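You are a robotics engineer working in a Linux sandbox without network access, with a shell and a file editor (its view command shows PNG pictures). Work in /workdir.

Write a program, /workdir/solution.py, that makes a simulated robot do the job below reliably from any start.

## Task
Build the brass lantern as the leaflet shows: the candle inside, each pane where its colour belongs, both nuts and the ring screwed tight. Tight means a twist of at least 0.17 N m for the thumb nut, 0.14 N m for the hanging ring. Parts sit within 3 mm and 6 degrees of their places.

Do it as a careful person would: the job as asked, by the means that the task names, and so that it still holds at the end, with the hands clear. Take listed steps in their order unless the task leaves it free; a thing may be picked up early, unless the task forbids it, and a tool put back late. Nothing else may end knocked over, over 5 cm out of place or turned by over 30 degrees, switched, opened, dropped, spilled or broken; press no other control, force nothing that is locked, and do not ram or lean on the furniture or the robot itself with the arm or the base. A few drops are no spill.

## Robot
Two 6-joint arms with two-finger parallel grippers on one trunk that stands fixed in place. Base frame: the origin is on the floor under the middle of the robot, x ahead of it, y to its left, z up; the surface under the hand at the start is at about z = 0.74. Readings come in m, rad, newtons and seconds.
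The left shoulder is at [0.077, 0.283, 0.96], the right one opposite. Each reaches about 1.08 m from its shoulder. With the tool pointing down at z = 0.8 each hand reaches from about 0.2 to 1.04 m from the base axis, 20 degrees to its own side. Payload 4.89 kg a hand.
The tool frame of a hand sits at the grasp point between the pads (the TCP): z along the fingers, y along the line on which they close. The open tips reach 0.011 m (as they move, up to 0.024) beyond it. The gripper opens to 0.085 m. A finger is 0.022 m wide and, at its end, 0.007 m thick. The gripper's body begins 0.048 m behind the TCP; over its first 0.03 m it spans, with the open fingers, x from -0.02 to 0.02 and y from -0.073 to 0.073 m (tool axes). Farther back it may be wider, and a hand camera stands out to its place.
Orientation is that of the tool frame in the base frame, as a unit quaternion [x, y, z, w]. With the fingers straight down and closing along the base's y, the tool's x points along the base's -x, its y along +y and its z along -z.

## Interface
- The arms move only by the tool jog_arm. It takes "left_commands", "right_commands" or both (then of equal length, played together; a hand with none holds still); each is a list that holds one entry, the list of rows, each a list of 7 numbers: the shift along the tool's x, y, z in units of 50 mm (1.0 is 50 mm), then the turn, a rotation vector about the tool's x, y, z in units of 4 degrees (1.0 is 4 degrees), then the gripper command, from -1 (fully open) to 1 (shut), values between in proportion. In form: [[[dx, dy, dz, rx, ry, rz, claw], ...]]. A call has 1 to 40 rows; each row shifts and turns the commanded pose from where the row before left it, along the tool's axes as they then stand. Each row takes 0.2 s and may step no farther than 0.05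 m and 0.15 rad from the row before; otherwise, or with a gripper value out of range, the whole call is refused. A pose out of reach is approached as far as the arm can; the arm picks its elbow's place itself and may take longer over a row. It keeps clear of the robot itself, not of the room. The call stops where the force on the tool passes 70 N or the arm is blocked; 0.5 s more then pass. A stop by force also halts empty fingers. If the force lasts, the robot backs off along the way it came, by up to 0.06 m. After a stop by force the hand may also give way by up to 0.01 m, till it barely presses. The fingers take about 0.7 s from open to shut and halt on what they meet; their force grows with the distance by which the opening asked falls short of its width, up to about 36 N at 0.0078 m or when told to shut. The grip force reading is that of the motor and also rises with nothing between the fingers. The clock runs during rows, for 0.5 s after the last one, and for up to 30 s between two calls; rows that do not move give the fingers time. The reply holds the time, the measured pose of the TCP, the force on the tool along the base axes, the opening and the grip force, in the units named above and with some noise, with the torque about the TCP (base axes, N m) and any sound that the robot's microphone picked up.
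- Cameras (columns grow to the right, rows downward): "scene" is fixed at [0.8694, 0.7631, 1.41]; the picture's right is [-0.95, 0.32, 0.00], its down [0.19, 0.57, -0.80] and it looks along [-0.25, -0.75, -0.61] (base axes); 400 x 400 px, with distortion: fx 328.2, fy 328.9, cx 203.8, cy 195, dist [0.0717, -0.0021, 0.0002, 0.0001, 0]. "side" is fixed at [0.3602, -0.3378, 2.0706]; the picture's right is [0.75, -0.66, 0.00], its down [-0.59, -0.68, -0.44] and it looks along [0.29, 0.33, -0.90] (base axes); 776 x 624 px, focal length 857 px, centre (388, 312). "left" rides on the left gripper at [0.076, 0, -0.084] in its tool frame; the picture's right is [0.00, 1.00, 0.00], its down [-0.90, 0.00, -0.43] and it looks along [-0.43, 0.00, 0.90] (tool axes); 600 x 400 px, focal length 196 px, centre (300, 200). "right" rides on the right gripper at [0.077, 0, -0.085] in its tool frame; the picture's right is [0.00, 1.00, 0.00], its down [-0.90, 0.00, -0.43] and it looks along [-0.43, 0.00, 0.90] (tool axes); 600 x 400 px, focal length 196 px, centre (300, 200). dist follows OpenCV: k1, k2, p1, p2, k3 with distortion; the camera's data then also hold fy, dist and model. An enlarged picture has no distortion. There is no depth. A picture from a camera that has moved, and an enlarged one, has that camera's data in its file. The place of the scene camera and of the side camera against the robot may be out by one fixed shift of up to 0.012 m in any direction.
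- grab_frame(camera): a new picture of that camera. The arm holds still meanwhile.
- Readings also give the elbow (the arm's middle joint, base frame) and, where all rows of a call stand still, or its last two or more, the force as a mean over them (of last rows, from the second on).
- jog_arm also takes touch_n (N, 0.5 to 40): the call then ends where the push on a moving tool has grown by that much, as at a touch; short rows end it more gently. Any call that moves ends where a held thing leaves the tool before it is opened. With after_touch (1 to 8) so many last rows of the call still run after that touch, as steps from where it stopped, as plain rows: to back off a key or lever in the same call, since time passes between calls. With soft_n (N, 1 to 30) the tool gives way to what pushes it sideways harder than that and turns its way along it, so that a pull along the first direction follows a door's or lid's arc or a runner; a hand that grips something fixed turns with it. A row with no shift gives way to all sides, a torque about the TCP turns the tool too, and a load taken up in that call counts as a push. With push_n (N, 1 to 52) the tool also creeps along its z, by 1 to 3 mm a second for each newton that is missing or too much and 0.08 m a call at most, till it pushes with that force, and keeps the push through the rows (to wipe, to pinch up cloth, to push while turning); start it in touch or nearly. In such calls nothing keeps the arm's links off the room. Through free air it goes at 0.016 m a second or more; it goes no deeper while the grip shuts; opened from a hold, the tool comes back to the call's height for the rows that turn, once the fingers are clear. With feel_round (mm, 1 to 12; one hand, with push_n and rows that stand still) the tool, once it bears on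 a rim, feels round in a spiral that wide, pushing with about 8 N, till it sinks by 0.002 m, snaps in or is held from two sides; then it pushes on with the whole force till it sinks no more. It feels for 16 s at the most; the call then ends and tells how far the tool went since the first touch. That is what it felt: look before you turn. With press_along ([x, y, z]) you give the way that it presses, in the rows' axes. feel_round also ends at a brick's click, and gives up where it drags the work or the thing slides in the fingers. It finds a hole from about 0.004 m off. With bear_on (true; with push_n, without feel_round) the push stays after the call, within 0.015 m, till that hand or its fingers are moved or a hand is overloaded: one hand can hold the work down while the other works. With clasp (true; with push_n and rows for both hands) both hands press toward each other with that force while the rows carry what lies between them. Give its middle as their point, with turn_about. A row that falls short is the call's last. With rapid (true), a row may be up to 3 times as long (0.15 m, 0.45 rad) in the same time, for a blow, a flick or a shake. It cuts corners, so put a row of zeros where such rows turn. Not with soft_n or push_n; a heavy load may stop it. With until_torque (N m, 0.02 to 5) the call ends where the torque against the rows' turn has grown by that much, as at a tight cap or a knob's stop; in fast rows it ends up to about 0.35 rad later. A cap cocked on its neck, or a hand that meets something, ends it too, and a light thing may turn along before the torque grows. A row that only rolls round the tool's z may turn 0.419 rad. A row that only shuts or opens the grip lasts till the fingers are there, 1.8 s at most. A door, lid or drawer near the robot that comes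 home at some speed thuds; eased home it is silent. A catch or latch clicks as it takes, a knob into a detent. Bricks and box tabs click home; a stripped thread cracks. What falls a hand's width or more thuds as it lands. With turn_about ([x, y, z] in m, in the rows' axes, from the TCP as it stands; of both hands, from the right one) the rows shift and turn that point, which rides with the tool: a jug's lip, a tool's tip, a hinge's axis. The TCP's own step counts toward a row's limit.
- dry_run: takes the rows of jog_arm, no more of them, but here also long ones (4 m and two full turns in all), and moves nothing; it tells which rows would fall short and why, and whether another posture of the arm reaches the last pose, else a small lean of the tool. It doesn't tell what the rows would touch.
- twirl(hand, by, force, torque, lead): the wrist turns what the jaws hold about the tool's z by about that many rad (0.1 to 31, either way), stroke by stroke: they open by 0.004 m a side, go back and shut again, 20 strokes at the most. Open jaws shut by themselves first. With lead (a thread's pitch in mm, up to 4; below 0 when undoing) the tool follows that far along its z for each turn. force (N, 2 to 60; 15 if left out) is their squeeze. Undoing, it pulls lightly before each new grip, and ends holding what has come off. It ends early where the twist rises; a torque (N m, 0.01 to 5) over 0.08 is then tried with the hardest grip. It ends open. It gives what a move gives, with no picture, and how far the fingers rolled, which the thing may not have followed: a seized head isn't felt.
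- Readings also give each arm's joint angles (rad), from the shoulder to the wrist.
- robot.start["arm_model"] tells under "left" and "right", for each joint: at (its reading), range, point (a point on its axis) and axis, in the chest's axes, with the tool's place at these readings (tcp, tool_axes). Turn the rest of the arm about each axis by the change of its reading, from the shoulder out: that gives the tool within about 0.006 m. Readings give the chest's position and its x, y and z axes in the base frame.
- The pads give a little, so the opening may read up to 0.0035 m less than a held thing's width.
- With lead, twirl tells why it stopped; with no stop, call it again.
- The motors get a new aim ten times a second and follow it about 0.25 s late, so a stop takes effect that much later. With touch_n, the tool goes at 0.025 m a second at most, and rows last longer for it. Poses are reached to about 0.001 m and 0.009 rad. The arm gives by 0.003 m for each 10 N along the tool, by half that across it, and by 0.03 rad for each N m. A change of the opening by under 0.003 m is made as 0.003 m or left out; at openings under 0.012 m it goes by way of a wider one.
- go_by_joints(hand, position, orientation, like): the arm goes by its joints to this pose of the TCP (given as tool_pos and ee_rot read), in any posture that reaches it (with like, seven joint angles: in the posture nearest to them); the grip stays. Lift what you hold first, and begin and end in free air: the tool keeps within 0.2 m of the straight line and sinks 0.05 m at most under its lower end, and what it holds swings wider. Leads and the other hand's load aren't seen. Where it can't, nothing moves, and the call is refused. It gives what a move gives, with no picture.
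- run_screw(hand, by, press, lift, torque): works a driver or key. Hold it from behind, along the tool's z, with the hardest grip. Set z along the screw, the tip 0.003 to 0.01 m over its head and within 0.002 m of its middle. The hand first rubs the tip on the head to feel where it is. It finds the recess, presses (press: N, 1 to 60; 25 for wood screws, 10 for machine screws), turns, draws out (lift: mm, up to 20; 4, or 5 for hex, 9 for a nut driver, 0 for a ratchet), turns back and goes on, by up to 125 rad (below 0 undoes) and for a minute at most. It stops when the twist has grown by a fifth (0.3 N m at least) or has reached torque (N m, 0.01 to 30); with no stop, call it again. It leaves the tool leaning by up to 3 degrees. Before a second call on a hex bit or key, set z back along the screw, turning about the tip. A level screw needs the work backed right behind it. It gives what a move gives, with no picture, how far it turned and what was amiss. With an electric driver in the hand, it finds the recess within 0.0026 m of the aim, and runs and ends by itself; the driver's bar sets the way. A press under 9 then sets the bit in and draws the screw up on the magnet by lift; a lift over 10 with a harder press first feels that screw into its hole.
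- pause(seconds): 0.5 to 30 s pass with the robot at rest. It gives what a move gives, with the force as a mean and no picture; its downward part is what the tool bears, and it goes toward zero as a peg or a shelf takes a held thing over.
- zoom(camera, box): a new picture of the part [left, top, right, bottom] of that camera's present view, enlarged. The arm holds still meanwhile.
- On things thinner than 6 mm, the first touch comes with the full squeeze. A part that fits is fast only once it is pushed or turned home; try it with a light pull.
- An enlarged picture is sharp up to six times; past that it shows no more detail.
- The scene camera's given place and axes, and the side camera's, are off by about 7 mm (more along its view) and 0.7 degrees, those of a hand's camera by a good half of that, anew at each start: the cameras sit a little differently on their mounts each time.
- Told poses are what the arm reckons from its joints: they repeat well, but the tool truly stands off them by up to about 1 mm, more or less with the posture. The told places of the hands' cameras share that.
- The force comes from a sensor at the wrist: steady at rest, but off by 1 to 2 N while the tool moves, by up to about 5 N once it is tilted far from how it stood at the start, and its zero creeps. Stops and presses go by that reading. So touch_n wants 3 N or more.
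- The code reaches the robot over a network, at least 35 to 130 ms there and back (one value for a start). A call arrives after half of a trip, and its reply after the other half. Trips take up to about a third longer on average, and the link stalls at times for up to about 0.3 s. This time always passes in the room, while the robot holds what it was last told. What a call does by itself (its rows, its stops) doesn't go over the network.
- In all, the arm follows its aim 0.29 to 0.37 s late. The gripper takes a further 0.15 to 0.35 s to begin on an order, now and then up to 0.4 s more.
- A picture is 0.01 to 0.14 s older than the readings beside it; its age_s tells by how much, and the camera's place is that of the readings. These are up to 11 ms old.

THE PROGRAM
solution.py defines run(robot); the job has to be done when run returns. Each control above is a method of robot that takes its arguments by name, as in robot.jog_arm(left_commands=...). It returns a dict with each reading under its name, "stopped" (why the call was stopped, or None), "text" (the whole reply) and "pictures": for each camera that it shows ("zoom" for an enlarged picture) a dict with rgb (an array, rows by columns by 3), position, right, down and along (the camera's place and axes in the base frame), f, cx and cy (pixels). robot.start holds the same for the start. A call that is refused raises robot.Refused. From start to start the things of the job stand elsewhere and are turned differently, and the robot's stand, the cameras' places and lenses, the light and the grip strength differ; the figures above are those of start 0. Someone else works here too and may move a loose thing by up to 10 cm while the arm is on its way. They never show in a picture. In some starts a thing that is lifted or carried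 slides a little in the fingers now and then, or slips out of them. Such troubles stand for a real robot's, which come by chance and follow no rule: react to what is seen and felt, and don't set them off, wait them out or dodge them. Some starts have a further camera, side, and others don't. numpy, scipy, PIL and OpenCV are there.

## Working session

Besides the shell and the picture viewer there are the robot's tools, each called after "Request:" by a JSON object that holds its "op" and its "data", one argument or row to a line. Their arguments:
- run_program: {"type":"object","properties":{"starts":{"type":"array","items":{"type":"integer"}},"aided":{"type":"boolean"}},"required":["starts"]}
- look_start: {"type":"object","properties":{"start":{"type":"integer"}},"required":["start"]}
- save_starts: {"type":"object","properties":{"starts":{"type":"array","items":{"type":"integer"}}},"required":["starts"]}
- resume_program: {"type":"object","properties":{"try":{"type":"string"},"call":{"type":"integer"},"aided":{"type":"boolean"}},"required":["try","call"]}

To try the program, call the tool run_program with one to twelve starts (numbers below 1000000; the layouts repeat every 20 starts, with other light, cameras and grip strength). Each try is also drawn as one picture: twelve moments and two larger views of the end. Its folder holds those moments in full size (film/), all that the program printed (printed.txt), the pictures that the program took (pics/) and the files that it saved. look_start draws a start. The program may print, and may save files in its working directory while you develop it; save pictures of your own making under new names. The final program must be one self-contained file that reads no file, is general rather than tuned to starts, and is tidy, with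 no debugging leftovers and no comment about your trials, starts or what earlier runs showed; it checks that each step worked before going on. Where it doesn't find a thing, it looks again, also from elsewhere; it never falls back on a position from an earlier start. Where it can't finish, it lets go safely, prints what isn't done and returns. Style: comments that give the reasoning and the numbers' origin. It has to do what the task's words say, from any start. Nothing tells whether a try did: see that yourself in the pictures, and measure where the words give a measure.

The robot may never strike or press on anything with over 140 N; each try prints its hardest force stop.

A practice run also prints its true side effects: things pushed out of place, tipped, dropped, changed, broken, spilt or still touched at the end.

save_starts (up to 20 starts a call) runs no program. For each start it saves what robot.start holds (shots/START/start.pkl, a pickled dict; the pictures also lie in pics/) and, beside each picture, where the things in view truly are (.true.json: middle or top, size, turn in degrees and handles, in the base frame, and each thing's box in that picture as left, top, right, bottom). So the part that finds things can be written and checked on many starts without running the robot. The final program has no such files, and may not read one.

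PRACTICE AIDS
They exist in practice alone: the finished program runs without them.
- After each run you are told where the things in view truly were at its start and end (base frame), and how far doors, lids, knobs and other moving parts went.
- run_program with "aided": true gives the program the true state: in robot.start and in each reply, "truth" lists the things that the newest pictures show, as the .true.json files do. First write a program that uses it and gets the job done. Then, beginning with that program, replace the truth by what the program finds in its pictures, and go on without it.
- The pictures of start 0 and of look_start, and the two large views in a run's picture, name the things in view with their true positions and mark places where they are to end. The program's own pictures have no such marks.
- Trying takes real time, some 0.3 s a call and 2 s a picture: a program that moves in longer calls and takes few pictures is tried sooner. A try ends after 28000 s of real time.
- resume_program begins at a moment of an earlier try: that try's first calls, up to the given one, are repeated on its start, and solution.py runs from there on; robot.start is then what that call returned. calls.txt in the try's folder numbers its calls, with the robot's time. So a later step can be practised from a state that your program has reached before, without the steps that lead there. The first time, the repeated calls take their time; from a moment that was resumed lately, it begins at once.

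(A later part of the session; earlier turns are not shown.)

```bash
cd /workdir; cat runs/012_start26/printed.txt | cut -c1-400 | head -30; for s in 21 38; do echo == $s; sed -n '/^SCREW/,$p' runs/012_start$s/log.txt | cut -c1-200 | grep -v 'jog_arm . 1  \|jog_arm . 22' | head -50; done
```

```text
Traceback (most recent call last):
  File "solution.py", line 1450, in run
    Job(robot).build()
    ~~~~~~~~~~~~~~~~^^
  File "solution.py", line 1443, in build
    self.insist(self.screw)
    ~~~~~~~~~~~^^^^^^^^^^^^
  File "solution.py", line 1134, in insist
    return step(*args)
  File "solution.py", line 1516, in _screw
    _,hand,run,skip=min(options,key=first); n=round(np.degrees(kind.period)/15)
                    ~~~^^^^^^^^^^^^^^^^^^^
ValueError: min() iterable argument is empty
== 21
SCREW nut left 22 0
    [105] jog_arm r 13  t=232.8 p=[ 449.4 -519.9 1060.2] F=[0.2 0.3 0.6] T=[-0.04  0.03 -0.02] w=85.3 q7=-0.588
    [106] jog_arm l 24  t=238.4 p=[770.3  64.8 958.3] F=[ 0.1  0.2 -0.2] T=[-0.03  0.    0.01] w=36.4 q7=2.737
    [107] jog_arm l 11 {'touch_n': 4} t=241.3 p=[770.7  64.8 918.7] F=[0.1 0.1 0.1] T=[0. 0. 0.] w=36.4 q7=2.737
    [110] jog_arm l 21 {'until_torque': 0.1} t=248.7 p=[770.3  64.8 917.8] F=[-0.3 -1.4 -0.4] T=[ 0.05 -0.04  0.01] w=24.8 q7=-2.756
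TOTAL 5.493
    [112] jog_arm l 23  t=255.4 p=[770.6  64.7 919. ] F=[ 0.3  0.4 -0.8] T=[-0.05  0.03 -0.01] w=35.6 q7=2.735
    [115] jog_arm l 21 {'until_torque': 0.1} t=262.8 p=[770.2  65.  918.3] F=[-0.1 -0.8  0.1] T=[-0.01 -0.03  0.01] w=24.8 q7=-2.758
TOTAL 10.986
    [117] jog_arm l 23  t=269.5 p=[770.7  64.9 919. ] F=[0.5 0.3 0.9] T=[-0.04  0.06 -0.01] w=35.6 q7=2.737
    [120] jog_arm l 21 {'until_torque': 0.1} t=276.8 p=[770.5  65.  918.3] F=[0.1 0.2 0.6] T=[-0.33  0.02  0.01] w=24.8 q7=-2.758
TOTAL 16.479
    [122] jog_arm l 23  t=283.6 p=[770.5  65.  919.3] F=[-0.3  0.3  0.3] T=[-0.03 -0.07 -0.01] w=35.6 q7=2.735
    [125] jog_arm l 21 {'until_torque': 0.1} t=291.5 p=[770.5  64.9 918.6] F=[ 0.9 -0.3  0. ] T=[-0.07  0.09  0.01] w=24.8 q7=-2.759
TOTAL 21.973
    [127] jog_arm l 23  t=298.3 p=[770.7  65.  919.3] F=[-0.1 -0.2  0. ] T=[ 0.04 -0.04  0.  ] w=35.6 q7=2.733
    [130] jog_arm l 21 {'until_torque': 0.1} t=305.6 p=[770.5  65.1 918.2] F=[ 0.  -0.1 -0.5] T=[-0.05 -0.05  0.01] w=24.8 q7=-2.763
TOTAL 27.469
    [132] jog_arm l 23  t=312.3 p=[770.4  65.1 918.4] F=[ 0.2 -0.1  0.1] T=[0.04 0.01 0.  ] w=35.6 q7=2.738
    [135] jog_arm l 21 {'until_torque': 0.1} t=320.1 p=[770.3  65.1 917.7] F=[ 0.5 -0.4 -0.2] T=[0.   0.05 0.02] w=24.8 q7=-2.759
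TOTAL 32.966
    [137] jog_arm l 23  t=326.8 p=[770.9  65.3 919. ] F=[0.1 0.7 0.1] T=[-0.08  0.   -0.01] w=35.6 q7=2.735
    [140] jog_arm l 21 {'until_torque': 0.1} t=333.9 p=[770.4  65.5 918.5] F=[-0.3 -0.2 -0.4] T=[ 0.01 -0.03 -0.07] w=24.8 q7=-2.066 STOP stopped in row 21 (left hand): the torque grew by the amount a
TOTAL 37.767
    [141] jog_arm l 4  t=335.5 p=[770.4  65.5 918.5] F=[ 0.6 -0.8  0.5] T=[ 0.09 -0.03  0.05] w=24.8 q7=-2.091
    [142] jog_arm l 4  t=337.1 p=[770.5  65.5 918.5] F=[0.4 0.6 0.4] T=[-0.06  0.    0.07] w=24.8 q7=-2.135
    [143] jog_arm l 4  t=338.7 p=[770.4  65.5 918.3] F=[ 0.2  0.1 -0.5] T=[ 0.   -0.01  0.07] w=24.8 q7=-2.169
    [144] jog_arm l 4  t=340.2 p=[770.4  65.5 918.3] F=[0.4 0.3 0.3] T=[0.01 0.03 0.08] w=24.8 q7=-2.211
    [145] jog_arm l 4  t=341.8 p=[770.4  65.4 918.3] F=[ 0.3  0.2 -0.3] T=[-0.01 -0.04  0.12] w=24.8 q7=-2.251
    [146] jog_arm l 4  t=343.4 p=[770.4  65.4 918.3] F=[ 0.1 -0.2  0.2] T=[-0.14  0.03  0.17] w=24.8 q7=-2.293
    [147] jog_arm l 4  t=344.9 p=[770.4  65.4 918.3] F=[0.4 0.9 0.4] T=[-0.04  0.03  0.19] w=24.8 q7=-2.328
    [148] jog_arm l 4  t=346.5 p=[770.4  65.4 918.3] F=[0.2 1.  0.9] T=[ 0.05 -0.04  0.16] w=24.8 q7=-2.367
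    [149] jog_arm l 4  t=348.1 p=[770.5  65.3 918.3] F=[ 0.8 -0.8  0.2] T=[0.07 0.09 0.21] w=24.8 q7=-2.405
    [150] jog_arm l 4  t=349.7 p=[770.5  65.3 918.3] F=[ 0.4 -0.9 -0.2] T=[-0.06 -0.05  0.27] w=24.8 q7=-2.445
    [151] jog_arm l 4  t=351.3 p=[770.6  65.3 918.3] F=[0.2 0.2 0.4] T=[-0.14  0.05  0.28] w=24.8 q7=-2.484
    [152] jog_arm l 4  t=352.8 p=[770.6  65.3 918.3] F=[ 0.9 -0.2  0.3] T=[0.01 0.02 0.22] w=24.8 q7=-2.527
    [153] jog_arm l 4  t=354.4 p=[770.6  65.2 918.3] F=[0.6 0.4 0.4] T=[-0.06  0.02  0.22] w=24.8 q7=-2.566
    [154] jog_arm l 4  t=356.0 p=[770.6  65.2 918.3] F=[ 0.5  0.  -0.1] T=[ 0.05 -0.02  0.27] w=24.8 q7=-2.608
    [156] jog_arm l 7  t=359.5 p=[ 770.    65.7 1060. ] F=[ 0.3  0.3 -0.3] T=[-0.02  0.02 -0.01] w=35.6 q7=-2.616
    [157] jog_arm r 19  t=364.2 p=[ 771.5 -117.2 1086.1] F=[-0.5  0.   1.7] T=[-0.17 -0.13 -0.07] w=85.3 q7=-1.545
INSPECTED 034_inspected_nut nut q 0.58  moved [ 0.02 -0.01 -1.03] [-0.  0. -0.]
FINAL (np.float64(0.5772570708974696), np.float64(-0.0010341418563556415))
PLAN LYING ring 2.0 right
    [159] jog_arm l 23  t=372.2 p=[ 443.4  515.  1059.8] F=[ 0.3  0.2 -0.4] T=[-0.01  0.03  0.  ] w=35.6 q7=-0.581
    [161] jog_arm r 24  t=379.4 p=[618.4 -99.1 820.4] F=[0.1 0.1 0.2] T=[-0.01  0.   -0.01] w=44.0 q7=0.236
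LOCATE 035_locate_ring ring q 0.9  moved [-2.03  0.02  0.07] [-0.    4.45 -1.24]
    [163] jog_arm r 15 {'touch_n': 4} t=383.5 p=[ 618.7 -100.3  765.2] F=[0.3 0.3 0.7] T=[-0.02  0.02 -0.01] w=44.0 q7=0.155
    [165] jog_arm r 4  t=386.7 p=[ 618.5 -100.5  790.1] F=[ 0.2  0.  -0.1] T=[ 0.02  0.01 -0.04] w=25.6 q7=0.155
    [166] jog_arm r 10  t=389.4 p=[ 618.6 -100.5 1059.8] F=[ 0.3  0.4 -0.5] T=[-0.07  0.03 -0.02] w=25.6 q7=0.155
    [167] jog_arm r 19  t=394.1 p=[ 500.1  -26.6 1093.7] F=[-0.9  0.2  1.5] T=[-0.27 -0.16 -0.08] w=25.6 q7=-1.33
== 38
SCREW nut left 10 0
    [80] jog_arm r 17  t=182.5 p=[ 449.2 -519.2 1059.5] F=[-1.3  0.5 -0.3] T=[-0.06 -0.16  0.  ] w=85.1 q7=-0.59
    [81] jog_arm l 16  t=186.4 p=[875.5  39.9 959.2] F=[0.7 0.5 0.5] T=[-0.09  0.13 -0.01] w=35.7 q7=1.047
    [82] jog_arm l 11 {'touch_n': 4} t=189.4 p=[875.2  40.1 920.1] F=[0.6 0.3 0.3] T=[-0.04  0.1  -0.01] w=35.7 q7=1.047
    [85] jog_arm l 9 {'until_torque': 0.1} t=194.4 p=[878.3  43.5 918.9] F=[3.9 1.8 0.2] T=[0.02 0.15 0.02] w=24.8 q7=-1.374
TOTAL 2.43
    [87] jog_arm l 11  t=198.7 p=[875.4  39.4 920.1] F=[ 1.1 -0.1  0.7] T=[0.   0.17 0.01] w=35.7 q7=1.051
    [90] jog_arm l 9 {'until_torque': 0.1} t=203.7 p=[878.4  43.4 920.2] F=[ 5.6 -1.   2.9] T=[0.08 0.14 0.04] w=24.8 q7=-1.374
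TOTAL 4.855
    [92] jog_arm l 11  t=208.8 p=[875.9  39.4 920. ] F=[ 1.3 -0.1  0. ] T=[0.01 0.19 0.  ] w=35.7 q7=1.052
    [95] jog_arm l 9 {'until_torque': 0.1} t=215.1 p=[878.3  43.4 919.7] F=[1.6 3.4 0.6] T=[ 0.16 -0.03  0.02] w=24.8 q7=-1.375
TOTAL 7.282
    [97] jog_arm l 11  t=219.4 p=[876.6  39.2 920. ] F=[0.2 0.9 0.1] T=[-0.15  0.01 -0.01] w=35.7 q7=1.052
    [100] jog_arm l 9 {'until_torque': 0.1} t=224.6 p=[878.4  42.9 920. ] F=[-1.3  2.4  0.8] T=[0.14 0.08 0.01] w=24.8 q7=-1.367
TOTAL 9.701
    [102] jog_arm l 11  t=228.9 p=[876.8  38.6 920.5] F=[1.6 0.4 0.1] T=[-0.06  0.23  0.  ] w=35.7 q7=1.058
    [105] jog_arm l 9 {'until_torque': 0.1} t=235.0 p=[878.6  42.9 920.7] F=[-1.5  2.1  2.7] T=[0.01 0.1  0.02] w=24.8 q7=-1.374
TOTAL 12.131
    [107] jog_arm l 11  t=239.3 p=[877.3  38.5 921.1] F=[1.2 0.4 0.1] T=[-0.07  0.18  0.01] w=35.7 q7=1.052
    [110] jog_arm l 9 {'until_torque': 0.1} t=244.1 p=[878.7  43.  921.1] F=[-1.5  2.1  2.4] T=[0.12 0.17 0.02] w=24.8 q7=-1.368
TOTAL 14.551
    [112] jog_arm l 11  t=248.4 p=[877.8  38.2 921. ] F=[ 1.2  0.  -0.2] T=[0.   0.17 0.  ] w=35.7 q7=1.054
    [115] jog_arm l 9 {'until_torque': 0.1} t=253.6 p=[879.1  41.9 920.6] F=[-0.4  0.5  1.4] T=[-0.06  0.15 -0.01] w=24.8 q7=-1.368
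TOTAL 16.971
    [117] jog_arm l 11  t=257.9 p=[878.   38.1 920.9] F=[0.9 0.1 0. ] T=[-0.02  0.15  0.  ] w=35.7 q7=1.052
    [120] jog_arm l 9 {'until_torque': 0.1} t=262.9 p=[879.6  41.7 921. ] F=[-4.3  1.2  0.8] T=[ 0.02 -0.02  0.  ] w=24.8 q7=-1.374
TOTAL 19.397
    [122] jog_arm l 11  t=268.3 p=[878.4  37.8 921.5] F=[ 1.1  0.4 -0.1] T=[-0.06  0.15  0.01] w=35.7 q7=1.054
    [125] jog_arm l 9 {'until_torque': 0.1} t=273.7 p=[879.6  41.5 921.4] F=[-4.4  1.3  0. ] T=[-0.01  0.13 -0.01] w=24.8 q7=-1.368
TOTAL 21.817
    [127] jog_arm l 11  t=279.3 p=[879.1  37.8 921.9] F=[1.4 0.  0.3] T=[-0.02  0.19  0.03] w=35.7 q7=1.051
    [130] jog_arm l 9 {'until_torque': 0.1} t=284.2 p=[880.2  40.9 921.8] F=[-2.8  0.1  2.8] T=[0.03 0.2  0.01] w=24.8 q7=-1.372
TOTAL 24.240000000000002
    [132] jog_arm l 11  t=288.9 p=[879.3  37.3 922. ] F=[1.5 0.2 0.2] T=[-0.04  0.2   0.01] w=35.7 q7=1.056
    [135] jog_arm l 9 {'until_torque': 0.1} t=293.7 p=[880.3  40.7 922. ] F=[-3.8 -0.4  1.1] T=[0.03 0.17 0.  ] w=24.8 q7=-1.368
TOTAL 26.664
    [137] jog_arm l 11  t=298.4 p=[879.9  37.3 922.1] F=[ 1.5 -0.3  0.7] T=[0.02 0.22 0.03] w=35.7 q7=1.056
    [140] jog_arm l 9 {'until_torque': 0.1} t=303.5 p=[880.8  40.4 921.9] F=[-3.9  0.5  0.8] T=[0.01 0.16 0.  ] w=24.8 q7=-1.375
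TOTAL 29.093000000000004
    [142] jog_arm l 11  t=308.2 p=[880.6  36.7 922.6] F=[1.  1.2 0.5] T=[-0.19  0.16 -0.02] w=35.7 q7=1.056
    [145] jog_arm l 9 {'until_torque': 0.1} t=314.0 p=[881.   40.  922.3] F=[-4.3  0.1  0.9] T=[0.01 0.1  0.02] w=24.8 q7=-1.374
TOTAL 31.521000000000004
    [147] jog_arm l 11  t=319.1 p=[880.5  37.  923. ] F=[ 0.7  1.  -0.1] T=[-0.14  0.09 -0.01] w=36.0 q7=1.056
    [150] jog_arm l 9 {'until_torque': 0.1} t=324.0 p=[880.9  40.2 922.8] F=[-3.  -0.5  2.1] T=[-0.05  0.28 -0.05] w=24.8 q7=-1.37
TOTAL 33.94500000000001
    [152] jog_arm l 11  t=328.7 p=[881.   36.5 922.9] F=[1.1 1.  1.4] T=[-0.16  0.16  0.  ] w=36.7 q7=1.054
    [155] jog_arm l 9 {'until_torque': 0.1} t=334.7 p=[881.6  40.  922.6] F=[-4.3 -0.7  1.1] T=[0.04 0.26 0.  ] w=24.8 q7=-1.367
TOTAL 36.364000000000004
    [157] jog_arm l 11  t=339.4 p=[881.9  36.7 923.2] F=[1.4 1.  0.7] T=[-0.17  0.2   0.01] w=36.0 q7=1.052
    [160] jog_arm l 9 {'until_torque': 0.1} t=344.8 p=[882.1  38.9 923.1] F=[-2.2 -2.7  2. ] T=[0.11 0.12 0.05] w=24.8 q7=-1.374
```

```bash
cd /workdir; ls old; grep -l twirl runs/*/calls.txt | head; grep -h -i 'twirl' runs/*/printed.txt runs/*/log.txt 2>/dev/null | cut -c1-400 | head -20
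```

```text
x1.py
x2.py
x3.py
x_base.py
y1.py
y2.py
y3.py
runs/008_start1/calls.txt
runs/008_start12/calls.txt
runs/008_start13/calls.txt
runs/008_start15/calls.txt
runs/009_start12/calls.txt
    [251] twirl l  {'hand': 'left', 'by': 12.0, 'lead': 1.0, 'torque': 0.22} t=524.1 p=[769.4  64.5 921.1] F=[-0.5  0.4 -0.3] T=[-0.08 -0.06 -0.02] w=36.7 ff=0.1 q7=0.309
    [260] twirl l  {'hand': 'left', 'by': 12.0, 'lead': 1.0, 'torque': 0.22} t=523.1 p=[693.2 -32.8 916.6] F=[ 0.6  0.2 -0.2] T=[-0.02  0.1  -0.01] w=37.7 ff=0.0 q7=-2.41
    [257] twirl l  {'hand': 'left', 'by': 12.0, 'lead': 1.0, 'torque': 0.22} t=511.4 p=[685.7  53.2 920.2] F=[ 0.2  0.2 -0.2] T=[-0.04  0.02  0.  ] w=36.7 ff=0.0 q7=-2.543
    [248] twirl l  {'hand': 'left', 'by': 12.0, 'lead': 1.0, 'torque': 0.22} t=499.5 p=[600.5  44.4 915.6] F=[ 1.1 -0.9 -0.5] T=[0.11 0.16 0.  ] w=37.3 ff=0.1 q7=-2.393
    [1] twirl l  {'hand': 'left', 'by': 31.0, 'lead': 1.0, 'torque': 0.22} t=588.3 p=[693.7 -32.7 914. ] F=[ 0.1 -0.6  0.5] T=[ 0.07  0.02 -0.01] w=37.7 ff=0.0 q7=-2.583
    [3] twirl l  {'hand': 'left', 'by': 31.0, 'lead': 1.0, 'torque': 0.22} t=647.3 p=[693.5 -33.2 912.8] F=[0.3 0.1 0.1] T=[-0.03  0.05 -0.03] w=37.7 ff=0.1 q7=-0.276 STOP the twist at the wrist rose to the torque asked for
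```

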